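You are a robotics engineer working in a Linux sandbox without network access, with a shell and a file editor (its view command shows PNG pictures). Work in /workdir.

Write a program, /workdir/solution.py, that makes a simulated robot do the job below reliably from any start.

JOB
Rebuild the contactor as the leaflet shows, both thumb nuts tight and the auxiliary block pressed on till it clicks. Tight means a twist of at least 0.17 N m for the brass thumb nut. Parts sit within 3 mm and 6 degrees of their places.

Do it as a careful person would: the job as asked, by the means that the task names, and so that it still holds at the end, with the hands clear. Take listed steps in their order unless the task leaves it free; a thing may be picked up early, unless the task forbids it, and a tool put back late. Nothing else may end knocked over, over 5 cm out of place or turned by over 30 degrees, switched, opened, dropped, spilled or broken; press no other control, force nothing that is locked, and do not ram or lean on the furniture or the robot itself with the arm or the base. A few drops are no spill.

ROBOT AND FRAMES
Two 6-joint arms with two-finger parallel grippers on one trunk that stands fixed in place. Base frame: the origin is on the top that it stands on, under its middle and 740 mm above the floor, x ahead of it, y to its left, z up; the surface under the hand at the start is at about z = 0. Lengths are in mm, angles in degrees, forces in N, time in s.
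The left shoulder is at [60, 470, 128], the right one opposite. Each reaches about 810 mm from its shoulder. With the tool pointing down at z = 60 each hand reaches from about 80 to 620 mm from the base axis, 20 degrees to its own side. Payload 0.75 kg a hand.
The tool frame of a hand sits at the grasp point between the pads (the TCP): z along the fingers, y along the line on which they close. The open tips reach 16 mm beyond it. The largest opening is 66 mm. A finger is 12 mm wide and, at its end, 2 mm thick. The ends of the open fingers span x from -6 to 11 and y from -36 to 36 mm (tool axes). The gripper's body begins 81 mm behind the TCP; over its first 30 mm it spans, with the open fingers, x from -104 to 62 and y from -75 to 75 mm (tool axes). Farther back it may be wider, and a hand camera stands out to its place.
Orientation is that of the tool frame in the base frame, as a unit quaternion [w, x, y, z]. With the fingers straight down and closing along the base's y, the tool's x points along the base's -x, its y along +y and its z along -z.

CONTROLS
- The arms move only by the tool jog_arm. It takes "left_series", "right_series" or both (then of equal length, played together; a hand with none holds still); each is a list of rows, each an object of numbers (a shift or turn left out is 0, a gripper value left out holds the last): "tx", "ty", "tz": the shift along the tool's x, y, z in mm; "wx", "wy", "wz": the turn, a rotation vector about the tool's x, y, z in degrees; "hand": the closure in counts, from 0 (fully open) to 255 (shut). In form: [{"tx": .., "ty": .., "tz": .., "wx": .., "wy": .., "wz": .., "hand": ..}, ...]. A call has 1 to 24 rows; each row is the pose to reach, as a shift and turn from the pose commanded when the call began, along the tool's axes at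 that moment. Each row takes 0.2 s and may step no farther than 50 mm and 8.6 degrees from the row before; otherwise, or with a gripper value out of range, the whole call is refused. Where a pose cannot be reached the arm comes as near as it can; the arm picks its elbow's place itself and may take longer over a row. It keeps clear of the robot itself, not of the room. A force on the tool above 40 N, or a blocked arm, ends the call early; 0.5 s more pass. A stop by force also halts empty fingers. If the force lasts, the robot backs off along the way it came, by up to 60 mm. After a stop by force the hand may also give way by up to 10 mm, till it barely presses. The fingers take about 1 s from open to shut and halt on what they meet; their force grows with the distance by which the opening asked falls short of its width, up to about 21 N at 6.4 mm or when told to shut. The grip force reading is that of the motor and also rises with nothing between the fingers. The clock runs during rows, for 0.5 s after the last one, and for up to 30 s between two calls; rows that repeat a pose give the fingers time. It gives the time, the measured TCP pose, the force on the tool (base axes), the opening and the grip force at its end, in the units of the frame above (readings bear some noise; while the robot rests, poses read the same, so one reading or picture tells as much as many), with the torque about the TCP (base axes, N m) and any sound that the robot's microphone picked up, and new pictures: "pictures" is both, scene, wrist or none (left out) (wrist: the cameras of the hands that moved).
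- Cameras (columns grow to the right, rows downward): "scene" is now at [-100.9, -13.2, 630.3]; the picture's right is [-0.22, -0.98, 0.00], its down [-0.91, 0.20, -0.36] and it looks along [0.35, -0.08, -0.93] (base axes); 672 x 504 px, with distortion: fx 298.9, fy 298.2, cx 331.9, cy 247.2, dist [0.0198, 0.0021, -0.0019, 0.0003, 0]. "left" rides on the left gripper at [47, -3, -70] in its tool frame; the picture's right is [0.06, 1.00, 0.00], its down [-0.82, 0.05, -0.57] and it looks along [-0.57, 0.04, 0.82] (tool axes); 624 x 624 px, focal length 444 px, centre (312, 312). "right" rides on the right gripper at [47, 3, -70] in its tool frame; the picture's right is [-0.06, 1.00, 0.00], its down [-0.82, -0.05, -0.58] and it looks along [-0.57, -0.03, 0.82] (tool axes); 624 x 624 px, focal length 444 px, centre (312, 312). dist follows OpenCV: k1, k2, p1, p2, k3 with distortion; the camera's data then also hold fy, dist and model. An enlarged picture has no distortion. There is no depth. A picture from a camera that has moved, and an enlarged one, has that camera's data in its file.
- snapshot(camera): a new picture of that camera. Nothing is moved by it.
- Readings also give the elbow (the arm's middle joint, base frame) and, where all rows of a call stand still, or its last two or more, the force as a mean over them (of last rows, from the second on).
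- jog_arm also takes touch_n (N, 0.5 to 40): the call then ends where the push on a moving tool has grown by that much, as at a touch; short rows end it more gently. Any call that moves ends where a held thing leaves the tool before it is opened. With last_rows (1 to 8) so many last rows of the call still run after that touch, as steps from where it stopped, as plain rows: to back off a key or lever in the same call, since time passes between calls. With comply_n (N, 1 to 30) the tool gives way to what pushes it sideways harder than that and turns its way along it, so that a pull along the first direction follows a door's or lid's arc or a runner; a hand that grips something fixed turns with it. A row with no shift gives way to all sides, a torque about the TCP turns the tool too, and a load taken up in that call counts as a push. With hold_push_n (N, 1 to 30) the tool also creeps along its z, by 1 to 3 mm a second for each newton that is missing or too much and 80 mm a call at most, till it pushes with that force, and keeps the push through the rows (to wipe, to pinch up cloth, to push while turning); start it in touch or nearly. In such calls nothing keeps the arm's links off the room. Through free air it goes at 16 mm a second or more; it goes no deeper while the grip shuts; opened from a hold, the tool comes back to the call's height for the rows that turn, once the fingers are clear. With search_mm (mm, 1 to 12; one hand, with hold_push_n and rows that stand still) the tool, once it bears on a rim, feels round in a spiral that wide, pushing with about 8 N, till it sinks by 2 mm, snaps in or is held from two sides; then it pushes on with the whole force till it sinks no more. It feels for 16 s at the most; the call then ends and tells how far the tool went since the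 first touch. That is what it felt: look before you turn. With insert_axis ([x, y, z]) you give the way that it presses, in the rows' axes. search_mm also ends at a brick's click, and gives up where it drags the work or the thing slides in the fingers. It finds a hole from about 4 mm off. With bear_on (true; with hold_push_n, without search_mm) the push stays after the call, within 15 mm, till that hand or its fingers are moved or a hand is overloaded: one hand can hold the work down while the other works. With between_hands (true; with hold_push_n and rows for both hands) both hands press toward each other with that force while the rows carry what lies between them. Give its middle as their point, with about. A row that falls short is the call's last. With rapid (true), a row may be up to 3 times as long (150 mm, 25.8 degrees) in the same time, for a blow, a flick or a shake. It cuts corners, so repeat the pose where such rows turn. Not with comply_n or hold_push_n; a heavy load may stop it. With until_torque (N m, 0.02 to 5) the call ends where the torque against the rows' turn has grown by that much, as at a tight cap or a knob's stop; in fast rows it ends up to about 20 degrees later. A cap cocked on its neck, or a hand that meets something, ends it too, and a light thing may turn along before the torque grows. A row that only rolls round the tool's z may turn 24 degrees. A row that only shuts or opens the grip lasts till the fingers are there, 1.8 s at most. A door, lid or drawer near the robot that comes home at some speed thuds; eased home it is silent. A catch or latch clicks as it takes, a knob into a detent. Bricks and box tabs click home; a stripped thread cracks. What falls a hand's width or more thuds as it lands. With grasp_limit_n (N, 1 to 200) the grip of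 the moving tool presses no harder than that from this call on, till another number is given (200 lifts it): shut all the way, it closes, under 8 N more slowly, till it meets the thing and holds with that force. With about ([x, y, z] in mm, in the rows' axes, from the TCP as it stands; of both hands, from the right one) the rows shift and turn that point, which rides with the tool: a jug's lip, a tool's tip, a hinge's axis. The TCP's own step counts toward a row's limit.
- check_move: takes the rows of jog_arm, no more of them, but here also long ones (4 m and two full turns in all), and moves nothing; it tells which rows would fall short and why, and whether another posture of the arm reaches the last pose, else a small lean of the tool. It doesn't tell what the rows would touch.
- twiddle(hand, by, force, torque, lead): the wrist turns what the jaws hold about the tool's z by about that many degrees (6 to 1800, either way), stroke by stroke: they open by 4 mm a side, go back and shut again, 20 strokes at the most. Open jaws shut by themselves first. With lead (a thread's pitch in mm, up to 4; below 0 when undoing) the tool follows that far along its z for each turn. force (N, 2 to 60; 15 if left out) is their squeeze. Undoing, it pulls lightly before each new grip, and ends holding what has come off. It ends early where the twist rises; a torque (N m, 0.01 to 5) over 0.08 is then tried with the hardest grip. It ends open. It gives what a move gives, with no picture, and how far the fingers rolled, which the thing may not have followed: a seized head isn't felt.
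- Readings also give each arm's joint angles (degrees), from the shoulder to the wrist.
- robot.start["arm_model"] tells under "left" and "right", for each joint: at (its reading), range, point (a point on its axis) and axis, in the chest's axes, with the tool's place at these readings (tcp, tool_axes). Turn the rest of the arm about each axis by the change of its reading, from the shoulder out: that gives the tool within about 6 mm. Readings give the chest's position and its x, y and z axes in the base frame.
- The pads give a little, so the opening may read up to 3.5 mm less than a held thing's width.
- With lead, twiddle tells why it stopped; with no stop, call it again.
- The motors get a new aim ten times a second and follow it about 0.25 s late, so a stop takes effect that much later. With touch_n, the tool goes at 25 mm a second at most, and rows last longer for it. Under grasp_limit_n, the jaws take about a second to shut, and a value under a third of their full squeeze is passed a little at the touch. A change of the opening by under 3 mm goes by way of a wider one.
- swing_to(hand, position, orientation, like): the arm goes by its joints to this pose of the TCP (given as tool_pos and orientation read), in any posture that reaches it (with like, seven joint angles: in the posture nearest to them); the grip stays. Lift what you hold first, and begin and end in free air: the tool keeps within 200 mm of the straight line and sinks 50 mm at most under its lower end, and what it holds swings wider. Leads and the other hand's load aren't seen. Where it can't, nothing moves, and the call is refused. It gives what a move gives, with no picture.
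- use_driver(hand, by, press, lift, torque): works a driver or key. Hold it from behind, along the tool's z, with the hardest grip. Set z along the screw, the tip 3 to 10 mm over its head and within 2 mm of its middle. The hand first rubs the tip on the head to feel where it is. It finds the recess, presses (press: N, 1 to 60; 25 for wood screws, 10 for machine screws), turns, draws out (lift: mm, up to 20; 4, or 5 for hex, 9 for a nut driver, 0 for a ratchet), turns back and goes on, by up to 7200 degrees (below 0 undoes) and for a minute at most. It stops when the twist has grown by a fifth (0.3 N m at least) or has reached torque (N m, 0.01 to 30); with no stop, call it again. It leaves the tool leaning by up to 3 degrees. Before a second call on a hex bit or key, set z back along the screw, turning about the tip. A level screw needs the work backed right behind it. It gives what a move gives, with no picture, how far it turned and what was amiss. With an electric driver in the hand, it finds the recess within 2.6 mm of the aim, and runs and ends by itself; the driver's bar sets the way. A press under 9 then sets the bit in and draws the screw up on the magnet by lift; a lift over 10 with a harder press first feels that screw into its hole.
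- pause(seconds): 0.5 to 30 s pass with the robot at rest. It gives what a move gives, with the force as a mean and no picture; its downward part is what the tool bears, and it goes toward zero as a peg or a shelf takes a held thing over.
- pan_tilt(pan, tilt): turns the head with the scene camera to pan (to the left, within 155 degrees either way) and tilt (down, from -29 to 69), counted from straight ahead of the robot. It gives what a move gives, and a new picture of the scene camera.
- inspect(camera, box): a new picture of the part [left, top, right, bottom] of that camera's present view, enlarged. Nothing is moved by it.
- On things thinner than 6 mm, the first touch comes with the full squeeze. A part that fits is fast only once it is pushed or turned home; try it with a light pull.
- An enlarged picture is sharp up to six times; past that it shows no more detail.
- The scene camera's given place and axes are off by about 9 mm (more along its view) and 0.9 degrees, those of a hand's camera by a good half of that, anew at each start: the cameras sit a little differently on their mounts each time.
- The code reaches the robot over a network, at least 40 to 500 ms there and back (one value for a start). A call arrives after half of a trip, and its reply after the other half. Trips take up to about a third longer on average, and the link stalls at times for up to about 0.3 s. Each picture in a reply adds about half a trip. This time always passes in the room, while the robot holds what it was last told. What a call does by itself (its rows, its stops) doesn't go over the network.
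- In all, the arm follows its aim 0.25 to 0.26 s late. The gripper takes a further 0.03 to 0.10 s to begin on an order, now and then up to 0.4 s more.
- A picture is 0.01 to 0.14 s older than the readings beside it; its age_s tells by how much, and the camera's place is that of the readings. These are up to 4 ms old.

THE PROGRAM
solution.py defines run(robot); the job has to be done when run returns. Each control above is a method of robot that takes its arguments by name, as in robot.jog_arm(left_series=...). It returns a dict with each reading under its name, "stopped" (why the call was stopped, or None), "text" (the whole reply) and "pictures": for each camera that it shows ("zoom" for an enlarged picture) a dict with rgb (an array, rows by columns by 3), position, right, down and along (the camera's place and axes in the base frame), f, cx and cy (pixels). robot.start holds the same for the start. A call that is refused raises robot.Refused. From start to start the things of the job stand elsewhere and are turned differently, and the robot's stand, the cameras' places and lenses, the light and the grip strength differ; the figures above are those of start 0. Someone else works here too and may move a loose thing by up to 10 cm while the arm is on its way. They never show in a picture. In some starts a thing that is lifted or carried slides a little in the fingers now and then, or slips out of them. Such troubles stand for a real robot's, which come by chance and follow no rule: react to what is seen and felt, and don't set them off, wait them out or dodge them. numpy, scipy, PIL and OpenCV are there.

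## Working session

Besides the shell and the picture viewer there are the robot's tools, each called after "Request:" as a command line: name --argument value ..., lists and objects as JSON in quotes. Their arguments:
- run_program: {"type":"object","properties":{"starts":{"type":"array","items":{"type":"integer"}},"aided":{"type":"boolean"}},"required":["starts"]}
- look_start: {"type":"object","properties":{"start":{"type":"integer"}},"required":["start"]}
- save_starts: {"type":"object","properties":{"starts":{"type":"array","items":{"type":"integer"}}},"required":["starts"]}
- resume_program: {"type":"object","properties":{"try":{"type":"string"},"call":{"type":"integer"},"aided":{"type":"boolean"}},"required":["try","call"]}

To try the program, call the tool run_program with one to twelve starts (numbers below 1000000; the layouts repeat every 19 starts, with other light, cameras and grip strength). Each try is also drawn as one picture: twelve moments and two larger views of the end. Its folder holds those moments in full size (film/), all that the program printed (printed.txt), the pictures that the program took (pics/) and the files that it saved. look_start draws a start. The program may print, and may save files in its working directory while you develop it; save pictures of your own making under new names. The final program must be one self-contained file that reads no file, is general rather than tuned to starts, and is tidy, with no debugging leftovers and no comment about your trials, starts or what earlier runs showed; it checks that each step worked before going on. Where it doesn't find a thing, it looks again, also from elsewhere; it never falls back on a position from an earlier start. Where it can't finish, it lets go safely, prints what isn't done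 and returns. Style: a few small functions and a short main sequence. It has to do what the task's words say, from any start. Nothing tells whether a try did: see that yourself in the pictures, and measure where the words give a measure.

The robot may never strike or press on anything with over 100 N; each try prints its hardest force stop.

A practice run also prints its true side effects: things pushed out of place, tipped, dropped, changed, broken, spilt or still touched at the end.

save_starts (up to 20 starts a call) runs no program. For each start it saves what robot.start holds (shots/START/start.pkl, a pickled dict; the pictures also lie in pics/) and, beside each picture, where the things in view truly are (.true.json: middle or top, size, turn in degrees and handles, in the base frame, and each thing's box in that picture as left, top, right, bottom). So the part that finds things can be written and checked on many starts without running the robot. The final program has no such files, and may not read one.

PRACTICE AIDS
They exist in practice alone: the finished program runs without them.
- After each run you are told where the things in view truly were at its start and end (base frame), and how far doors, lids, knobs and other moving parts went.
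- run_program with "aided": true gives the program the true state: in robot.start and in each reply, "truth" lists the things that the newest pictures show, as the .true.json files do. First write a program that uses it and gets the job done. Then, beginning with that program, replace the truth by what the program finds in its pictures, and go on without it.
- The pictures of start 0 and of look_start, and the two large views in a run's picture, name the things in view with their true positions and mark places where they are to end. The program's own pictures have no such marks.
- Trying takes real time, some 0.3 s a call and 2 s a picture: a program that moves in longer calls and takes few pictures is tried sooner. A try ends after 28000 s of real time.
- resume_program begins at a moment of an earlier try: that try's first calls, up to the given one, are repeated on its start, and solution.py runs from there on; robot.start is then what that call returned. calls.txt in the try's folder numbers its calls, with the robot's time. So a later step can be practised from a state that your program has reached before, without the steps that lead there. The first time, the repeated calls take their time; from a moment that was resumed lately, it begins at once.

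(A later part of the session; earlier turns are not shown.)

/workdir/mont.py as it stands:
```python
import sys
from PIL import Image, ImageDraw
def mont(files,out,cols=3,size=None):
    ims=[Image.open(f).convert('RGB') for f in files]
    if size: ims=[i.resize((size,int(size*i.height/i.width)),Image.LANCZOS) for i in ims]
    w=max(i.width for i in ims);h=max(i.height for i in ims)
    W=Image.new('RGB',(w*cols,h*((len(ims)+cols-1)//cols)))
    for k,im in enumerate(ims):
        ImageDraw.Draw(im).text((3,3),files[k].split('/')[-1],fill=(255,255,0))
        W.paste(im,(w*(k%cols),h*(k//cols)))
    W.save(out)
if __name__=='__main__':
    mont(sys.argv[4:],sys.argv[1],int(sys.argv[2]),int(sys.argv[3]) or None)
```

View /workdir/runs/010_start1/film.png

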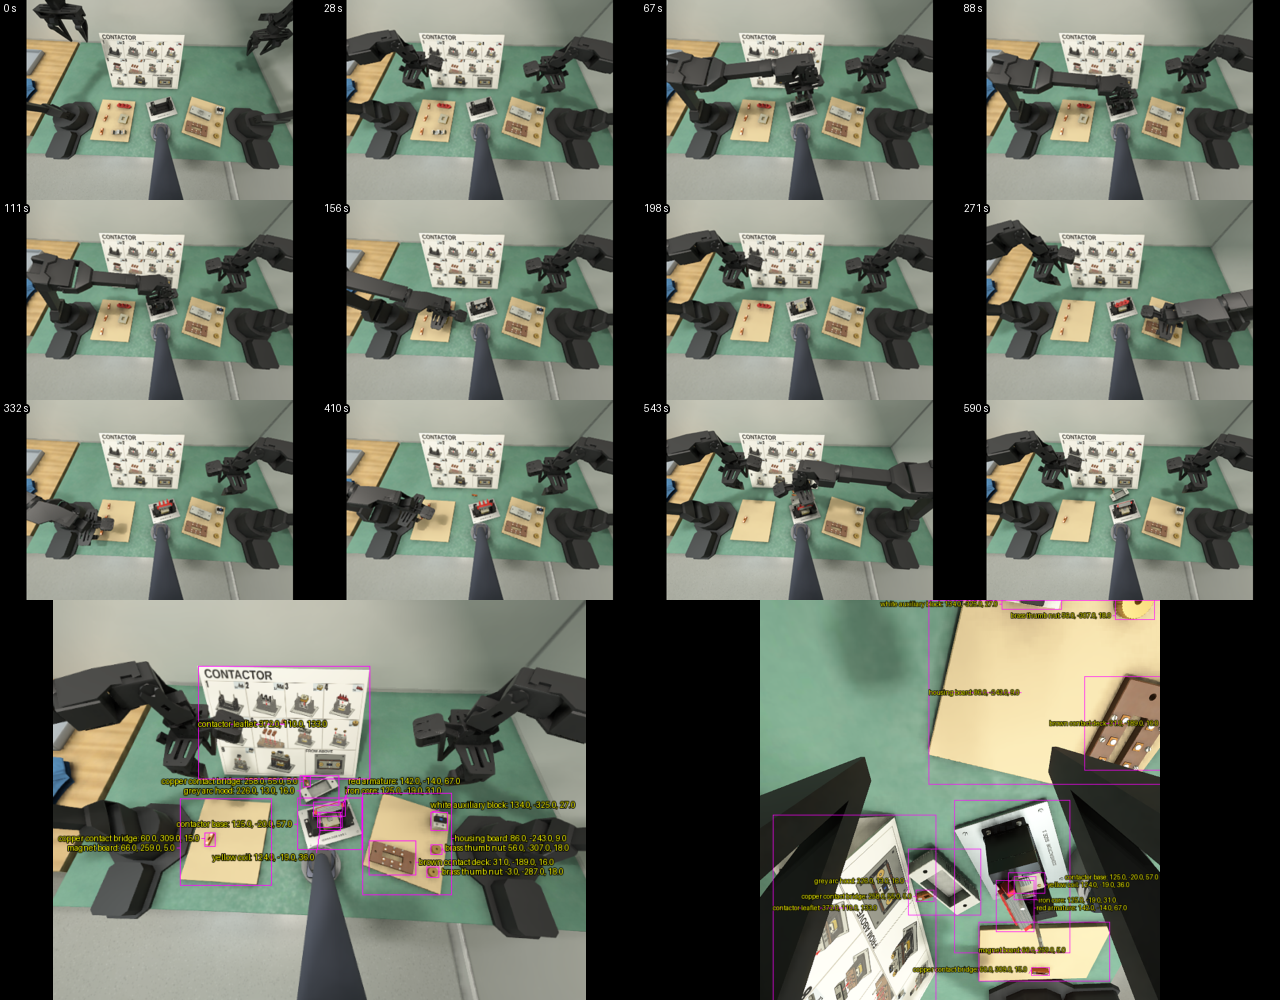

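```bash
cd /workdir; python3 - <<'E'
import pickle
L=pickle.load(open('runs/010_start1/log.pkl','rb'))
for i,(n,kw,r) in enumerate(L):
    k=i+209
    if 223<=k<=229 or 336<=k<=342:
        print(k,n,{a:(len(b),b[-1]) if isinstance(b,list) else b for a,b in kw.items()})
        print('   ',r['text'][:900].replace('\n',' | '))
E
sed -n 255,265p runs/010_start1/calls.txt | cut -c1-300
python3 mont.py pics/m.png 3 500 runs/010_start1/pics/249_right.png runs/010_start1/pics/263_right.png runs/010_start1/pics/300_left.png runs/010_start1/pics/314_left.png runs/010_start1/pics/380_left.png runs/010_start1/pics/386_left.png
```

```text
223 jog_arm {'right_series': (1, {'tx': 0.36933760245847225, 'ty': -0.09371312896725215, 'tz': 1.4832255807437775, 'wx': -0.1107402214065825, 'wy': 0.0985248286350244, 'wz': -0.007595087628536596})}
    time: 282.0 | left_tool_pos: [194.8, 266.6, 224.6] | left_orientation: [0.045, 0.693, 0.72, -0.003] | left_contact_force: [0.5, -0.5, 0.6] | left_moment: [0.01, -0.01, 0.04] | left_width: 66.1 | left_finger_force: 0.0 | left_joint angles: [57.1, -25.2, 0.0, 115.4, -0.8, 84.6, -30.6] | left_elbow: [19.7, 532.4, 424.0] | right_tool_pos: [28.7, -189.6, 31.5] | right_orientation: [-0.012, -0.565, 0.825, 0.005] | right_contact_force: [-0.1, 0.8, 1.6] | right_moment: [-0.06, -0.04, -0.02] | right_width: 65.9 | right_finger_force: 0.0 | right_joint angles: [95.3, -0.5, 0.0, 131.7, 2.0, 49.0, 25.2] | right_elbow: [53.5, -413.2, 431.0] | right joints allow a turn about the tool's z of: [150.0, -200.0] | chest position: [0.2, -0.0, 128.0] | chest axes: [[1.0, 0.0, 0.0], [0.0, 1.0, 0.0], [0.0, 0.0, 1.0]] | head pan, tilt: [3.0, 63.5] | stops so far: 1, the hardest at 40 N
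224 jog_arm {'right_series': (1, {'tx': -0.45107647148557817, 'ty': -0.5691607082290204, 'tz': 1.478488145796728, 'wx': 0.12384587048829743, 'wy': 0.008091386271323645, 'wz': -0.003193270576649041})}
    time: 282.8 | left_tool_pos: [194.8, 266.7, 224.5] | left_orientation: [0.045, 0.693, 0.72, -0.003] | left_contact_force: [0.1, -1.6, 0.9] | left_moment: [-0.01, 0.0, -0.01] | left_width: 66.1 | left_finger_force: 0.1 | left_joint angles: [57.1, -25.2, 0.0, 115.4, -0.8, 84.6, -30.7] | left_elbow: [19.7, 532.4, 424.0] | right_tool_pos: [28.6, -190.2, 29.3] | right_orientation: [-0.014, -0.565, 0.825, 0.002] | right_contact_force: [0.2, -1.7, 1.0] | right_moment: [-0.03, 0.0, -0.05] | right_width: 65.9 | right_finger_force: 0.1 | right_joint angles: [95.3, -0.1, 0.0, 131.7, 2.0, 49.0, 25.1] | right_elbow: [54.4, -411.2, 427.4] | right joints allow a turn about the tool's z of: [150.0, -200.0] | chest position: [0.2, -0.0, 128.0] | chest axes: [[1.0, 0.0, 0.0], [0.0, 1.0, 0.0], [0.0, 0.0, 1.0]] | head pan, tilt: [3.0, 63.5] | stops so far: 1, the hardest at 40 N
225 jog_arm {'right_series': (2, {'hand': 255.0})}
    time: 284.5 | left_tool_pos: [194.8, 266.7, 224.5] | left_orientation: [0.045, 0.693, 0.72, -0.003] | left_contact_force: [0.0, -2.0, 0.9] | left_mean force: [0.39, -1.7, 0.59] | left_moment: [0.0, -0.03, 0.04] | left_width: 66.1 | left_finger_force: 0.0 | left_joint angles: [57.1, -25.2, 0.0, 115.5, -0.8, 84.6, -30.7] | left_elbow: [19.7, 532.4, 424.0] | right_tool_pos: [28.7, -190.3, 29.2] | right_orientation: [-0.014, -0.565, 0.825, 0.002] | right_contact_force: [-0.2, 0.2, 2.6] | right_mean force: [-0.64, -0.11, 2.47] | right_moment: [0.0, 0.07, 0.0] | right_width: 55.2 | right_finger_force: 24.0 | right_joint angles: [95.3, -0.1, 0.0, 131.7, 2.0, 49.0, 25.1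] | right_elbow: [54.4, -411.2, 427.4] | right joints allow a turn about the tool's z of: [150.0, -200.0] | chest position: [0.2, -0.0, 128.0] | chest axes: [[1.0, 0.0, 0.0], [0.0, 1.0, 0.0], [0.0, 0.0, 1.0]] | head pan, tilt: [3.0, 63.5] | stops so far: 1, the hardest at 40 
226 jog_arm {'right_series': (5, {'tx': -2.7672135657501826, 'ty': 3.658952106097857, 'tz': -49.0911094443355, 'wx': -0.889416355902867, 'wy': -1.4623961052292338, 'wz': -0.2699237747477364})}
    time: 286.2 | left_tool_pos: [194.8, 266.8, 224.5] | left_orientation: [0.045, 0.693, 0.72, -0.003] | left_contact_force: [0.7, -1.5, 0.6] | left_moment: [0.0, -0.04, 0.02] | left_width: 66.1 | left_finger_force: 0.2 | left_joint angles: [57.1, -25.2, 0.0, 115.5, -0.8, 84.6, -30.7] | left_elbow: [19.7, 532.4, 424.0] | right_tool_pos: [28.5, -188.6, 71.5] | right_orientation: [-0.013, -0.566, 0.824, 0.004] | right_contact_force: [0.3, -0.1, -2.6] | right_moment: [-0.02, 0.05, 0.03] | right_width: 45.5 | right_finger_force: 0.0 | right_joint angles: [95.3, -5.3, 0.0, 127.8, 1.8, 58.0, 25.3] | right_elbow: [54.2, -437.6, 434.1] | right joints allow a turn about the tool's z of: [150.0, -200.0] | chest position: [0.2, -0.0, 128.0] | chest axes: [[1.0, 0.0, 0.0], [0.0, 1.0, 0.0], [0.0, 0.0, 1.0]] | head pan, tilt: [3.0, 63.5] | stops so far: 1, the hardest at 40 N
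227 jog_arm {'right_series': (1, {'tx': 0}), 'pictures': 'wrist'}
    time: 287.2 | left_tool_pos: [194.9, 266.7, 224.5] | left_orientation: [0.046, 0.693, 0.72, -0.004] | left_contact_force: [-0.1, -0.9, 1.1] | left_mean force: [0.19, -1.56, 0.68] | left_moment: [0.07, 0.03, 0.01] | left_width: 66.1 | left_finger_force: 0.1 | left_joint angles: [57.1, -25.2, 0.0, 115.5, -0.8, 84.6, -30.7] | left_elbow: [19.7, 532.4, 424.0] | right_tool_pos: [28.3, -188.2, 72.6] | right_orientation: [-0.012, -0.566, 0.824, 0.006] | right_contact_force: [-0.2, 0.5, -0.5] | right_mean force: [0.01, 1.02, -1.79] | right_moment: [-0.03, 0.03, -0.01] | right_width: 0.2 | right_finger_force: 18.9 | right_joint angles: [95.3, -5.6, 0.0, 127.8, 1.8, 57.9, 25.3] | right_elbow: [59.1, -441.1, 431.5] | right joints allow a turn about the tool's z of: [150.0, -200.0] | chest position: [0.2, -0.0, 128.0] | chest axes: [[1.0, 0.0, 0.0], [0.0, 1.0, 0.0], [0.0, 0.0, 1.0]] | head pan, tilt: [3.0, 63.5] | stops so far: 1, the hardest a
228 jog_arm {'right_series': (5, {'tx': 1.881331648369212, 'ty': 3.146421204345657, 'tz': -84.83863621401805, 'wx': -0.1960373800771876, 'wy': 0.10456241581883141, 'wz': -0.5164953447216708})}
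    time: 289.1 | left_tool_pos: [194.9, 266.7, 224.4] | left_orientation: [0.046, 0.693, 0.72, -0.004] | left_contact_force: [-0.3, -0.1, 1.2] | left_moment: [0.09, 0.05, 0.02] | left_width: 66.1 | left_finger_force: 0.2 | left_joint angles: [57.1, -25.2, 0.0, 115.5, -0.8, 84.6, -30.7] | left_elbow: [19.7, 532.4, 424.0] | right_tool_pos: [27.9, -190.9, 152.0] | right_orientation: [-0.017, -0.568, 0.823, -0.003] | right_contact_force: [-0.5, -0.1, -2.7] | right_moment: [0.03, 0.04, -0.01] | right_width: 0.2 | right_finger_force: 18.6 | right_joint angles: [95.5, -11.8, 0.0, 117.7, 1.6, 75.4, 25.8] | right_elbow: [62.1, -472.4, 433.3] | right joints allow a turn about the tool's z of: [150.0, -200.0] | chest position: [0.2, -0.0, 128.0] | chest axes: [[1.0, 0.0, 0.0], [0.0, 1.0, 0.0], [0.0, 0.0, 1.0]] | head pan, tilt: [3.0, 63.5] | stops so far: 1, the hardest at 40 N
229 jog_arm {'right_series': (16, {'tx': -249.59339976068156, 'ty': -79.68335167499205, 'tz': 4.884024578949152, 'wx': -0.3397394874154072, 'wy': 0.06670217854671513, 'wz': -34.70523118918664})}
    time: 292.9 | left_tool_pos: [194.9, 266.8, 224.3] | left_orientation: [0.046, 0.693, 0.72, -0.004] | left_contact_force: [-0.1, -1.5, 0.6] | left_moment: [0.02, -0.04, 0.05] | left_width: 66.1 | left_finger_force: 0.0 | left_joint angles: [57.1, -25.2, 0.0, 115.5, -0.8, 84.6, -30.7] | left_elbow: [19.7, 532.4, 424.0] | right_tool_pos: [185.2, 16.5, 144.6] | right_orientation: [0.018, 0.787, -0.616, -0.013] | right_contact_force: [-1.2, -6.2, -1.5] | right_moment: [0.02, 0.01, -0.04] | right_width: 0.2 | right_finger_force: 19.1 | right_joint angles: [74.7, 31.4, 0.0, 60.3, 2.2, 89.7, -29.3] | right_elbow: [114.5, -271.5, 354.5] | right joints allow a turn about the tool's z of: [200.0, -140.0] | chest position: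 [0.2, -0.0, 128.0] | chest axes: [[1.0, 0.0, 0.0], [0.0, 1.0, 0.0], [0.0, 0.0, 1.0]] | head pan, tilt: [3.0, 63.5] | stops so far: 1, the hardest at 40 N
336 jog_arm {'left_series': (2, {'hand': 255.0})}
    time: 407.2 | left_tool_pos: [68.5, 301.3, 25.0] | left_orientation: [0.014, 0.786, 0.618, 0.011] | left_contact_force: [0.3, -0.7, 5.8] | left_mean force: [0.97, -0.84, 2.78] | left_moment: [0.07, -0.01, 0.05] | left_width: 33.1 | left_finger_force: 24.2 | left_joint angles: [89.5, -21.1, 0.0, 154.1, -2.9, 46.5, -12.1] | left_elbow: [58.4, 521.7, 427.0] | right_tool_pos: [178.3, -260.9, 201.5] | right_orientation: [-0.001, -0.684, 0.729, 0.02] | right_contact_force: [-0.1, -0.5, -0.1] | right_mean force: [0.34, 0.26, 0.18] | right_moment: [0.03, 0.0, -0.02] | right_width: 65.3 | right_finger_force: 0.0 | right_joint angles: [58.7, -22.6, 0.0, 117.7, 2.3, 84.5, -27.9] | right_elbow: [26.9, -522.6, 429.1] | left joints allow a turn about the tool's z of: [160.0, -180.0] | chest position: [0.2, -0.0, 128.0] | chest axes: [[1.0, 0.0, 0.0], [0.0, 1.0, 0.0], [0.0, 0.0, 1.0]] | head pan, tilt: [3.0, 63.5] | stops so far: 1, the hardest at
337 jog_arm {'left_series': (5, {'tx': -4.618069372307218, 'ty': 4.300009549570822, 'tz': -46.0433786844572, 'wx': -0.8154828840717511, 'wy': -1.7909131990197706, 'wz': -0.5208435505204324})}
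    time: 408.8 | left_tool_pos: [68.8, 301.4, 64.6] | left_orientation: [0.02, 0.786, 0.618, 0.01] | left_contact_force: [-0.5, 1.1, -3.6] | left_moment: [-0.04, -0.06, 0.02] | left_width: 33.1 | left_finger_force: 24.4 | left_joint angles: [89.7, -28.6, 0.0, 149.9, -2.7, 57.7, -12.5] | left_elbow: [59.9, 560.3, 417.0] | right_tool_pos: [178.3, -260.9, 201.5] | right_orientation: [-0.001, -0.684, 0.729, 0.02] | right_contact_force: [-0.2, -0.2, -0.1] | right_moment: [-0.03, 0.0, -0.02] | right_width: 65.3 | right_finger_force: 0.1 | right_joint angles: [58.7, -22.6, 0.0, 117.7, 2.3, 84.5, -27.9] | right_elbow: [26.9, -522.6, 429.1] | left joints allow a turn about the tool's z of: [160.0, -180.0] | chest position: [0.2, -0.0, 128.0] | chest axes: [[1.0, 0.0, 0.0], [0.0, 1.0, 0.0], [0.0, 0.0, 1.0]] | head pan, tilt: [3.0, 63.5] | stops so far: 1, the hardest at 40 N
338 jog_arm {'left_series': (1, {'tx': 0}), 'pictures': 'wrist'}
    time: 409.6 | left_tool_pos: [68.8, 301.2, 64.8] | left_orientation: [0.02, 0.786, 0.618, 0.01] | left_contact_force: [-0.8, -0.3, -3.4] | left_mean force: [-0.58, 0.39, -2.99] | left_moment: [-0.05, -0.03, 0.0] | left_width: 33.1 | left_finger_force: 23.7 | left_joint angles: [89.7, -28.6, 0.0, 149.8, -2.7, 57.8, -12.5] | left_elbow: [59.1, 563.6, 419.4] | right_tool_pos: [178.3, -260.9, 201.5] | right_orientation: [-0.001, -0.684, 0.729, 0.02] | right_contact_force: [0.5, 0.1, -0.4] | right_mean force: [0.24, 0.22, 0.15] | right_moment: [0.02, -0.02, -0.01] | right_width: 65.3 | right_finger_force: 0.0 | right_joint angles: [58.6, -22.6, 0.0, 117.7, 2.3, 84.5, -27.9] | right_elbow: [26.9, -522.6, 429.1] | left joints allow a turn about the tool's z of: [160.0, -180.0] | chest position: [0.2, -0.0, 128.0] | chest axes: [[1.0, 0.0, 0.0], [0.0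, 1.0, 0.0], [0.0, 0.0, 1.0]] | head pan, tilt: [3.0, 63.5] | stops so far: 1, the hardest a
339 jog_arm {'left_series': (6, {'tx': -1.6585127271098372, 'ty': 5.948966498301566, 'tz': -90.57867361252545, 'wx': -0.35668812046288473, 'wy': 0.11013176875354357, 'wz': -0.9386321905809365})}
    time: 411.6 | left_tool_pos: [70.4, 300.8, 155.3] | left_orientation: [0.021, 0.781, 0.624, 0.012] | left_contact_force: [0.6, 0.1, -3.1] | left_moment: [-0.01, 0.0, -0.04] | left_width: 3.7 | left_finger_force: 0.2 | left_joint angles: [89.6, -36.3, 0.0, 136.0, -2.6, 79.4, -12.8] | left_elbow: [61.0, 597.9, 406.5] | right_tool_pos: [178.3, -260.9, 201.6] | right_orientation: [-0.001, -0.684, 0.729, 0.02] | right_contact_force: [0.0, -0.1, 0.2] | right_moment: [0.04, 0.01, 0.02] | right_width: 65.3 | right_finger_force: 0.1 | right_joint angles: [58.6, -22.6, 0.0, 117.7, 2.3, 84.5, -27.9] | right_elbow: [26.9, -522.6, 429.1] | left joints allow a turn about the tool's z of: [160.0, -180.0] | chest position: [0.2, -0.0, 128.0] | chest axes: [[1.0, 0.0, 0.0], [0.0, 1.0, 0.0], [0.0, 0.0, 1.0]] | head pan, tilt: [3.0, 63.5] | stops so far: 1, the hardest at 40 N
340 jog_arm {'left_series': (19, {'tx': -285.2134069026369, 'ty': 134.46476983566737, 'tz': 22.896680665726677, 'wx': -0.34462017319722543, 'wy': 2.214701895373986, 'wz': -33.38303644538877})}
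    time: 412.4 | left_tool_pos: [70.5, 298.0, 157.1] | left_orientation: [0.022, 0.78, 0.626, 0.011] | left_contact_force: [0.4, -3.5, 1.1] | left_moment: [-0.1, 0.0, 0.06] | left_width: 0.3 | left_finger_force: 19.1 | left_joint angles: [89.5, -35.9, 0.0, 135.4, -2.6, 79.4, -12.5] | left_elbow: [58.4, 595.7, 406.8] | right_tool_pos: [178.3, -260.9, 201.6] | right_orientation: [-0.001, -0.684, 0.729, 0.02] | right_contact_force: [0.7, -0.1, 0.5] | right_moment: [-0.02, 0.01, 0.0] | right_width: 65.3 | right_finger_force: 0.0 | right_joint angles: [58.6, -22.6, 0.0, 117.7, 2.3, 84.5, -27.9] | right_elbow: [26.9, -522.6, 429.1] | left joints allow a turn about the tool's z of: [160.0, -180.0] | chest position: [0.2, -0.0, 128.0] | chest axes: [[1.0, 0.0, 0.0], [0.0, 1.0, 0.0], [0.0, 0.0, 1.0]] | head pan, tilt: [3.0, 63.5] | stops so far: 1, the hardest at 40 N | stopped in row 1 (left hand): the held thing left the tool; the commanded
341 jog_arm {'left_series': (19, {'tx': -282.732376410792, 'ty': 135.14659357034807, 'tz': 27.515434613338442, 'wx': -0.32177400396233063, 'wy': 1.5257915138429898, 'wz': -33.40368249594759})}
    time: 416.9 | left_tool_pos: [138.2, -3.1, 133.2] | left_orientation: [0.014, 0.574, 0.818, 0.021] | left_contact_force: [-1.1, 6.1, -2.0] | left_moment: [-0.03, -0.07, -0.04] | left_width: 0.3 | left_finger_force: 18.7 | left_joint angles: [81.8, 25.9, 0.0, 71.6, -2.8, 83.3, 12.0] | left_elbow: [84.4, 287.7, 373.3] | right_tool_pos: [178.3, -260.9, 201.6] | right_orientation: [-0.001, -0.684, 0.729, 0.02] | right_contact_force: [0.7, 0.3, 0.0] | right_moment: [0.01, 0.03, 0.0] | right_width: 65.3 | right_finger_force: 0.0 | right_joint angles: [58.6, -22.6, 0.0, 117.7, 2.3, 84.5, -27.9] | right_elbow: [26.9, -522.6, 429.1] | left joints allow a turn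 about the tool's z of: [180.0, -160.0] | chest position: [0.2, -0.0, 128.0] | chest axes: [[1.0, 0.0, 0.0], [0.0, 1.0, 0.0], [0.0, 0.0, 1.0]] | head pan, tilt: [3.0, 63.5] | stops so far: 1, the hardest at 40 N
342 jog_arm {'left_series': (1, {'tx': -4.335410986530562, 'ty': 0.5528071663378, 'tz': -9.342708364198941, 'wx': 0.26837144745200536, 'wy': -1.0851316100216055, 'wz': -0.5570339029264327})}
    time: 417.6 | left_tool_pos: [139.9, -7.3, 140.8] | left_orientation: [0.018, 0.57, 0.821, 0.016] | left_contact_force: [-1.0, 5.5, -0.8] | left_moment: [-0.06, -0.03, -0.01] | left_width: 0.3 | left_finger_force: 18.7 | left_joint angles: [81.6, 26.1, 0.0, 69.8, -2.7, 84.1, 12.3] | left_elbow: [86.1, 287.8, 370.8] | right_tool_pos: [178.3, -260.9, 201.6] | right_orientation: [-0.001, -0.684, 0.729, 0.02] | right_contact_force: [0.4, 0.1, 0.0] | right_moment: [-0.02, -0.04, -0.03] | right_width: 65.3 | right_finger_force: 0.0 | right_joint angles: [58.6, -22.6, 0.0, 117.7, 2.3, 84.5, -27.9] | right_elbow: [26.9, -522.6, 429.1] | left joints allow a turn about the tool's z of: [180.0, -160.0] | chest position: [0.2, -0.0, 128.0] | chest axes: [[1.0, 0.0, 0.0], [0.0, 1.0, 0.0], [0.0, 0.0, 1.0]] | head pan, tilt: [3.0, 63.5] | stops so far: 1, the hardest at 40 N
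255 317.2 s jog_arm
256 318.0 s jog_arm
257 321.8 s jog_arm
258 322.8 s jog_arm
259 326.1 s jog_arm
260 327.3 s jog_arm
261 328.1 s jog_arm
262 329.2 s jog_arm
263 330.1 s jog_arm
264 331.6 s jog_arm
265 332.4 s jog_arm
```

View /workdir/pics/m.png

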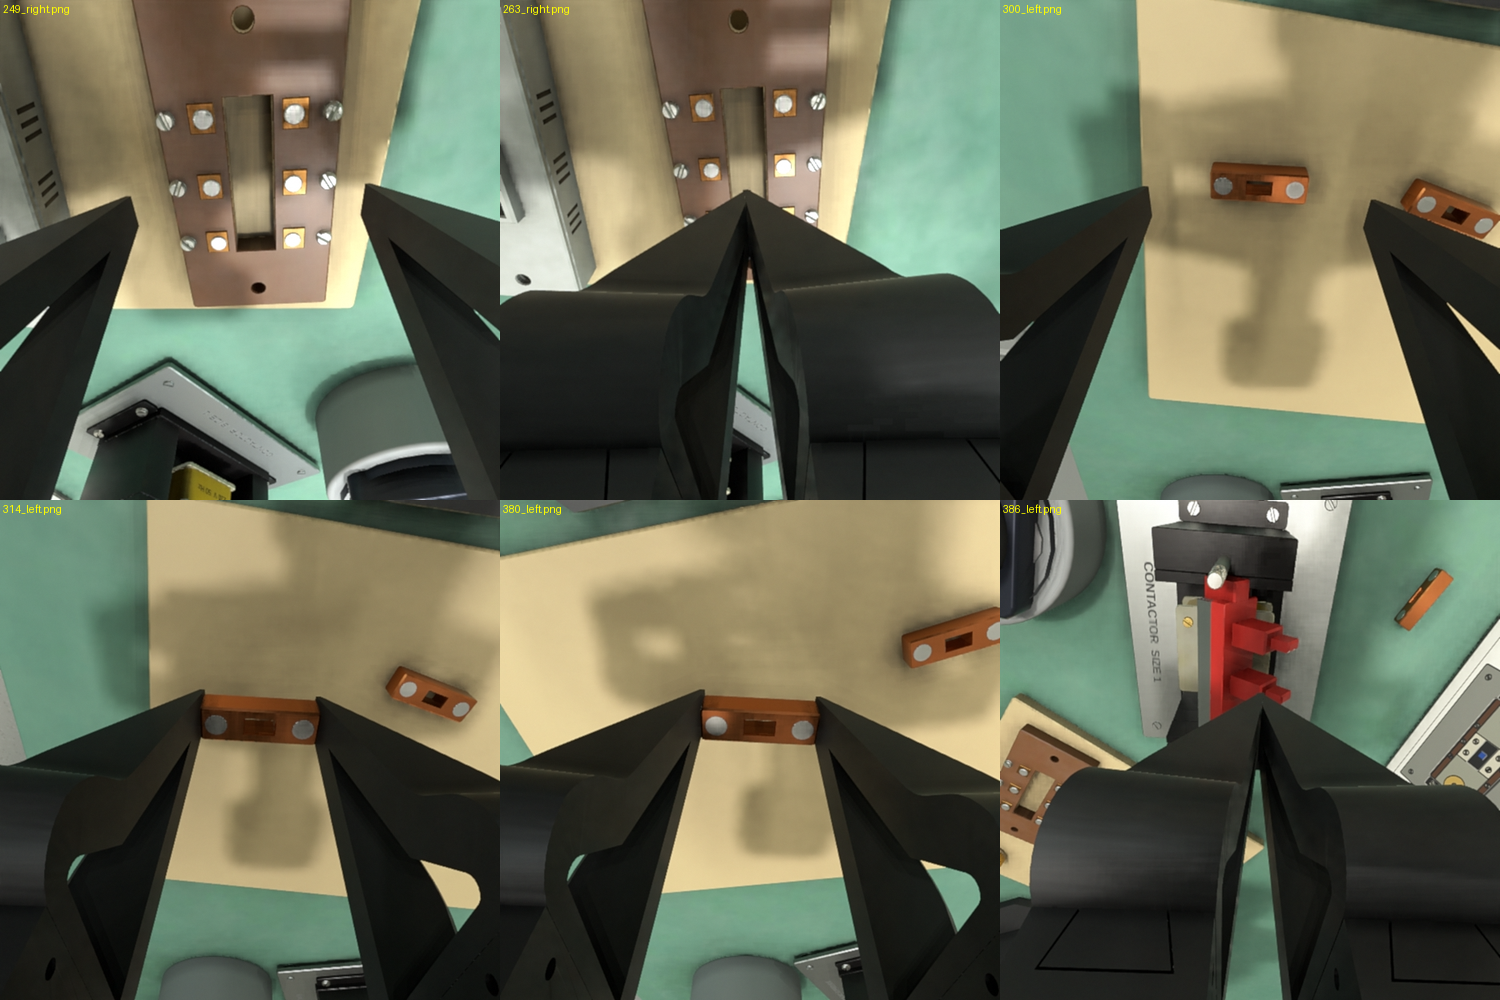

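```bash
cd /workdir; grep -n -E "STOPPED|=====|held|seated|SOUND" runs/010_start1/printed.txt | cut -c1-220; ls runs/010_start1/pics/*zoom*.png; python3 mont.py pics/m.png 2 700 runs/010_start1/pics/*zoom.png $(ls runs/010_start1/pics/*_right.png | tail -n 7 | head -n 4)
```

```text
1: 208 ===== deck
13: 227 STOPPED jog_arm stopped in row 1 (right hand): the held thing left the tool; the commanded pose is now the measured one
15: 227 held 0.2 [-1.23  0.03  0.35  0.08 -0.36 -0.02]
40: 256 seated [-3.44 -1.03 24.38 -0.46  1.69 -0.85] 0.12
42: 257 ===== bridge
55: 276 held 33.1 [-0.47  0.51  1.33 -0.32 -1.7   0.02]
91: 314 seated [-2.01  0.33  1.68  0.05  0.03 -0.33] 0.11
93: 315 ===== bridge
106: 339 held 33.1 [-1.23  0.59  1.62  0.14 -0.46 -0.31]
107: 341 STOPPED jog_arm stopped in row 1 (left hand): the held thing left the tool; the commanded pose is now the measured one
133: 367 seated [-0.66  1.   -3.16  0.17 -0.02  0.2 ] 0.14
135: 368 ===== bridge
148: 392 held 33.1 [-0.62  0.55  1.32  0.19 -1.61  0.3 ]
180: 429 seated [ 0.56 -2.16  0.02  0.    0.71  0.18] 0.16
182: 430 ===== hood
196: 450 held 42.3 [ 0.13 -0.3  -0.71 -0.61 -0.54 -0.26]
215: 473 held up [ 1.54 -0.95 33.55  0.06 -0.44 -0.25]
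227: 484 held up [-1.3  -3.79 33.65 -0.19  0.15 -0.02]
249: 507 seated [-1.2  -3.44  2.66  0.28 -0.16 -0.48] 0.35
runs/010_start1/pics/271_zoom.png
runs/010_start1/pics/507_zoom.png
```

View /workdir/pics/m.png

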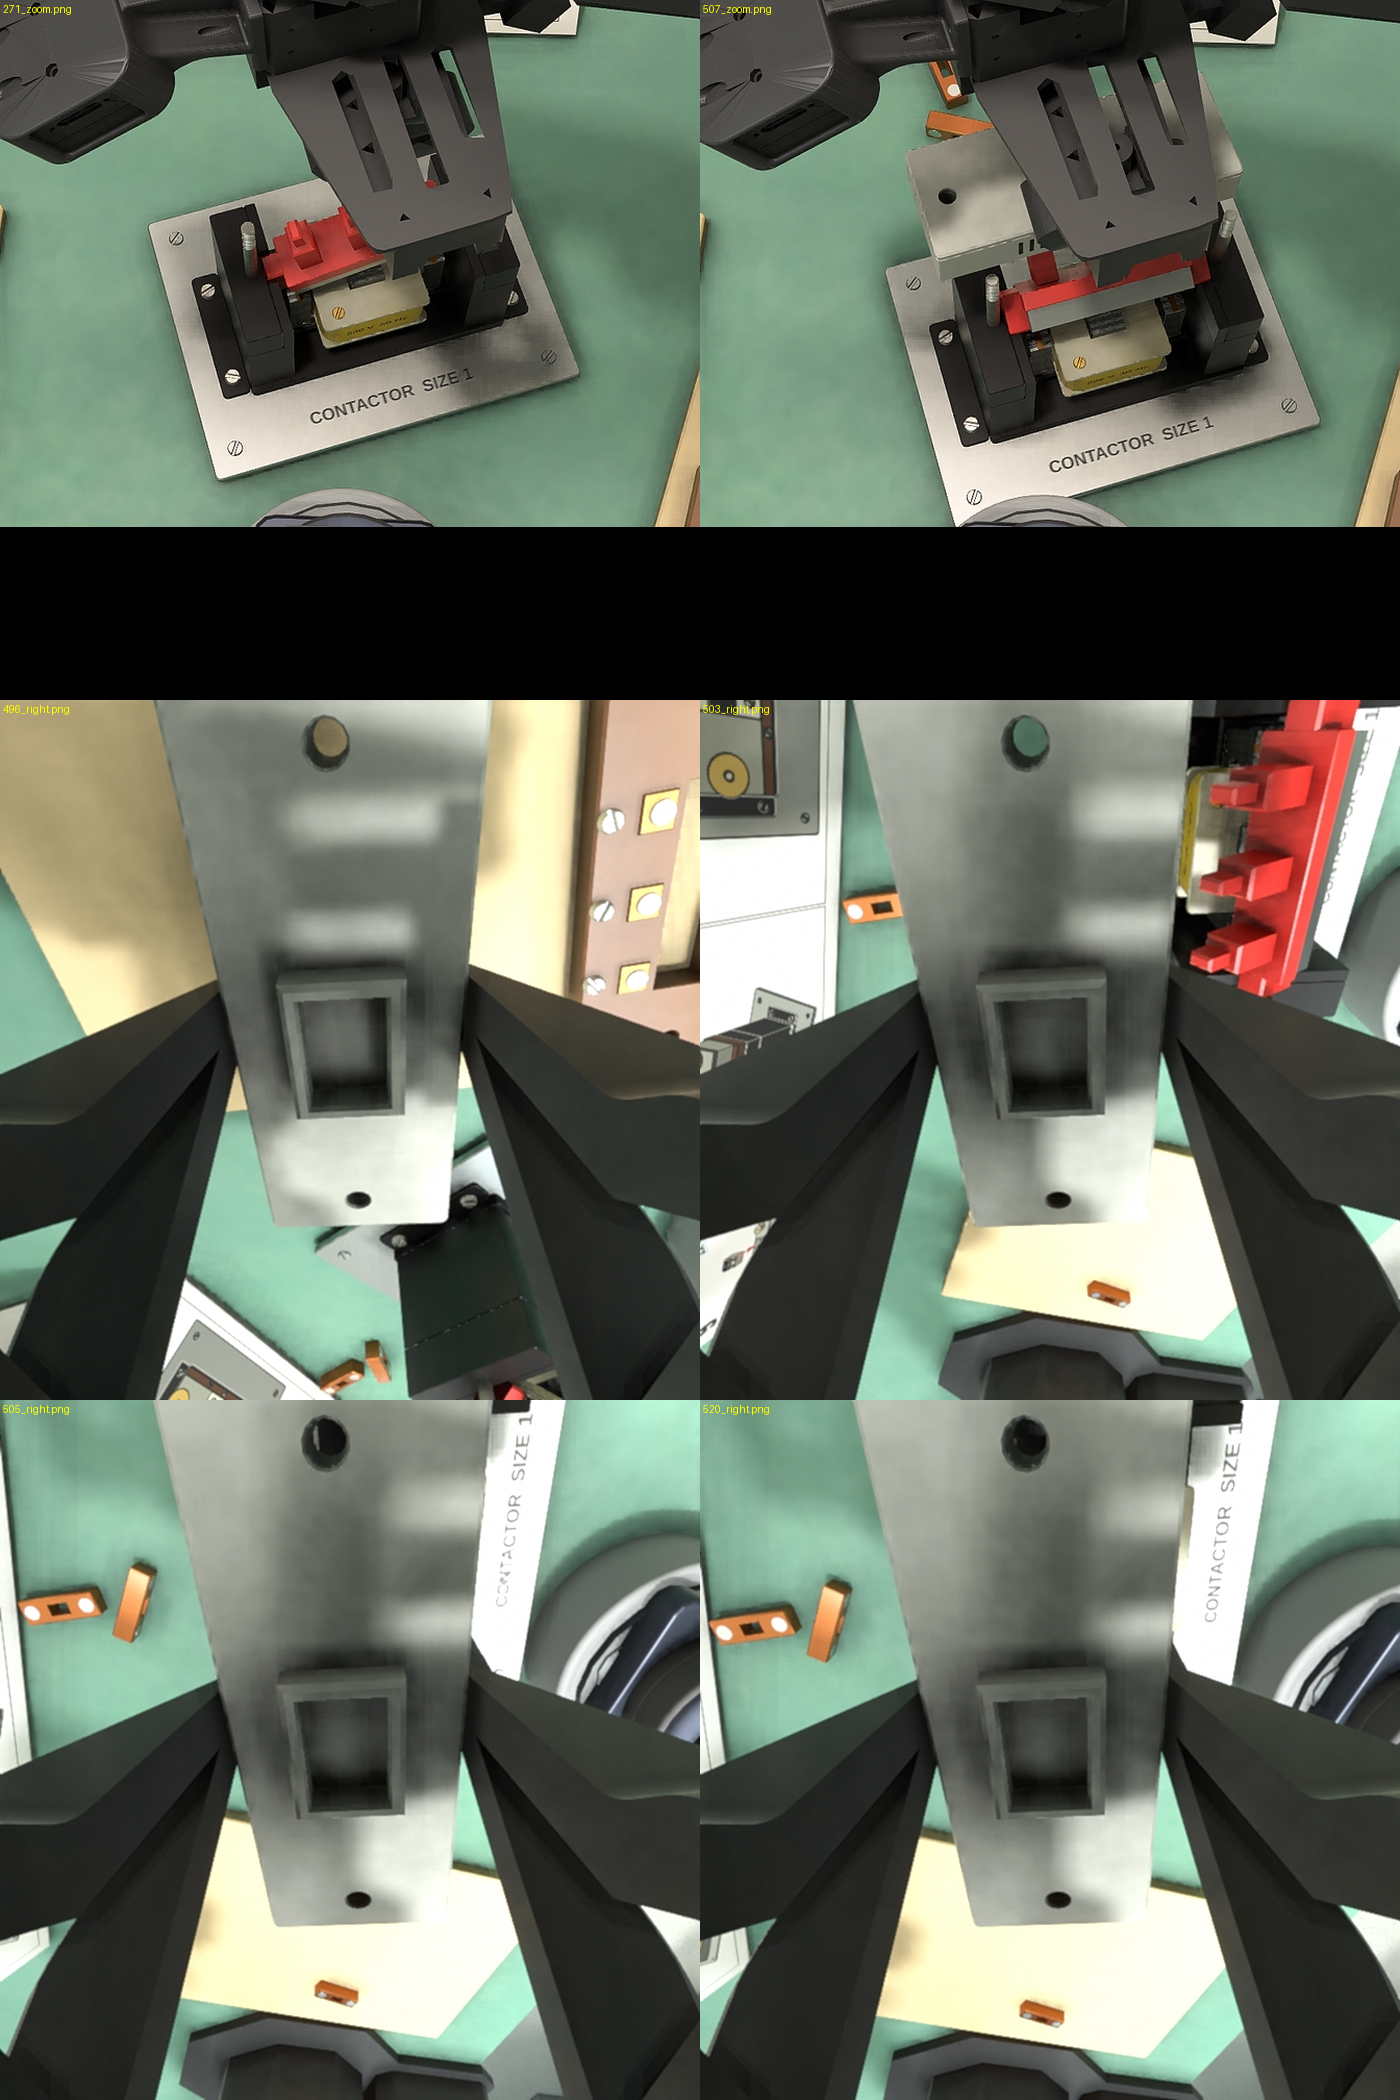

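```bash
cd /workdir; cat runs/010_start1/pics/507_zoom.json; echo; cat runs/010_start1/pics/270_scene.json; echo; python3 -c "
import cv2;print(cv2.imread('runs/010_start1/pics/507_zoom.png').shape)
import pickle
s=pickle.load(open('shots/2/start.pkl','rb'));print([k for k in s]); print({k:v for k,v in s['pictures']['scene'].items() if k!='rgb'})
import json
for t in json.load(open('shots/2/pics/000_scene.true.json')): print(t)
"; python3 mont.py pics/m.png 5 400 $(for i in $(seq 0 18); do echo shots/$i/pics/000_scene.png; done)
```

```text
{"position": [-91.9, 3.6, 636.1], "right": [0.0528, -0.9986, 0.0], "down": [-0.8941, -0.0472, -0.4454], "along": [0.4448, 0.0235, -0.8953], "f": 1455.4, "cx": 299.4, "cy": 160.6, "age_s": 0.105}
{"position": [-91.9, 3.6, 636.1], "right": [0.0528, -0.9986, 0.0], "down": [-0.8941, -0.0472, -0.4454], "along": [0.4448, 0.0235, -0.8953], "f": 282.7, "cx": 331.9, "cy": 247.2, "fy": 282.1, "dist": [0.0198, 0.0021, -0.0019, 0.0003, 0], "model": "radial", "age_s": 0.09}
(506, 672, 3)
['stopped', 'text', 'time', 'left_tool_pos', 'left_orientation', 'left_contact_force', 'left_moment', 'left_width', 'left_finger_force', 'left_joint angles', 'left_elbow', 'right_tool_pos', 'right_orientation', 'right_contact_force', 'right_moment', 'right_width', 'right_finger_force', 'right_joint angles', 'right_elbow', 'chest position', 'chest axes', 'head pan, tilt', 'pictures', 'arm_model']
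{'position': array([-100.6,   13.6,  630.6]), 'right': array([ 0.2225, -0.9749,  0.    ]), 'down': array([-0.9068, -0.2069, -0.3673]), 'along': array([ 0.3581,  0.0817, -0.9301]), 'f': 283.6, 'cx': 331.9, 'cy': 247.2, 'fy': 283.0, 'dist': array([ 0.0198,  0.0021, -0.0019,  0.0003,  0.    ]), 'model': 'radial', 'age_s': 0.053}
time_s
things
```

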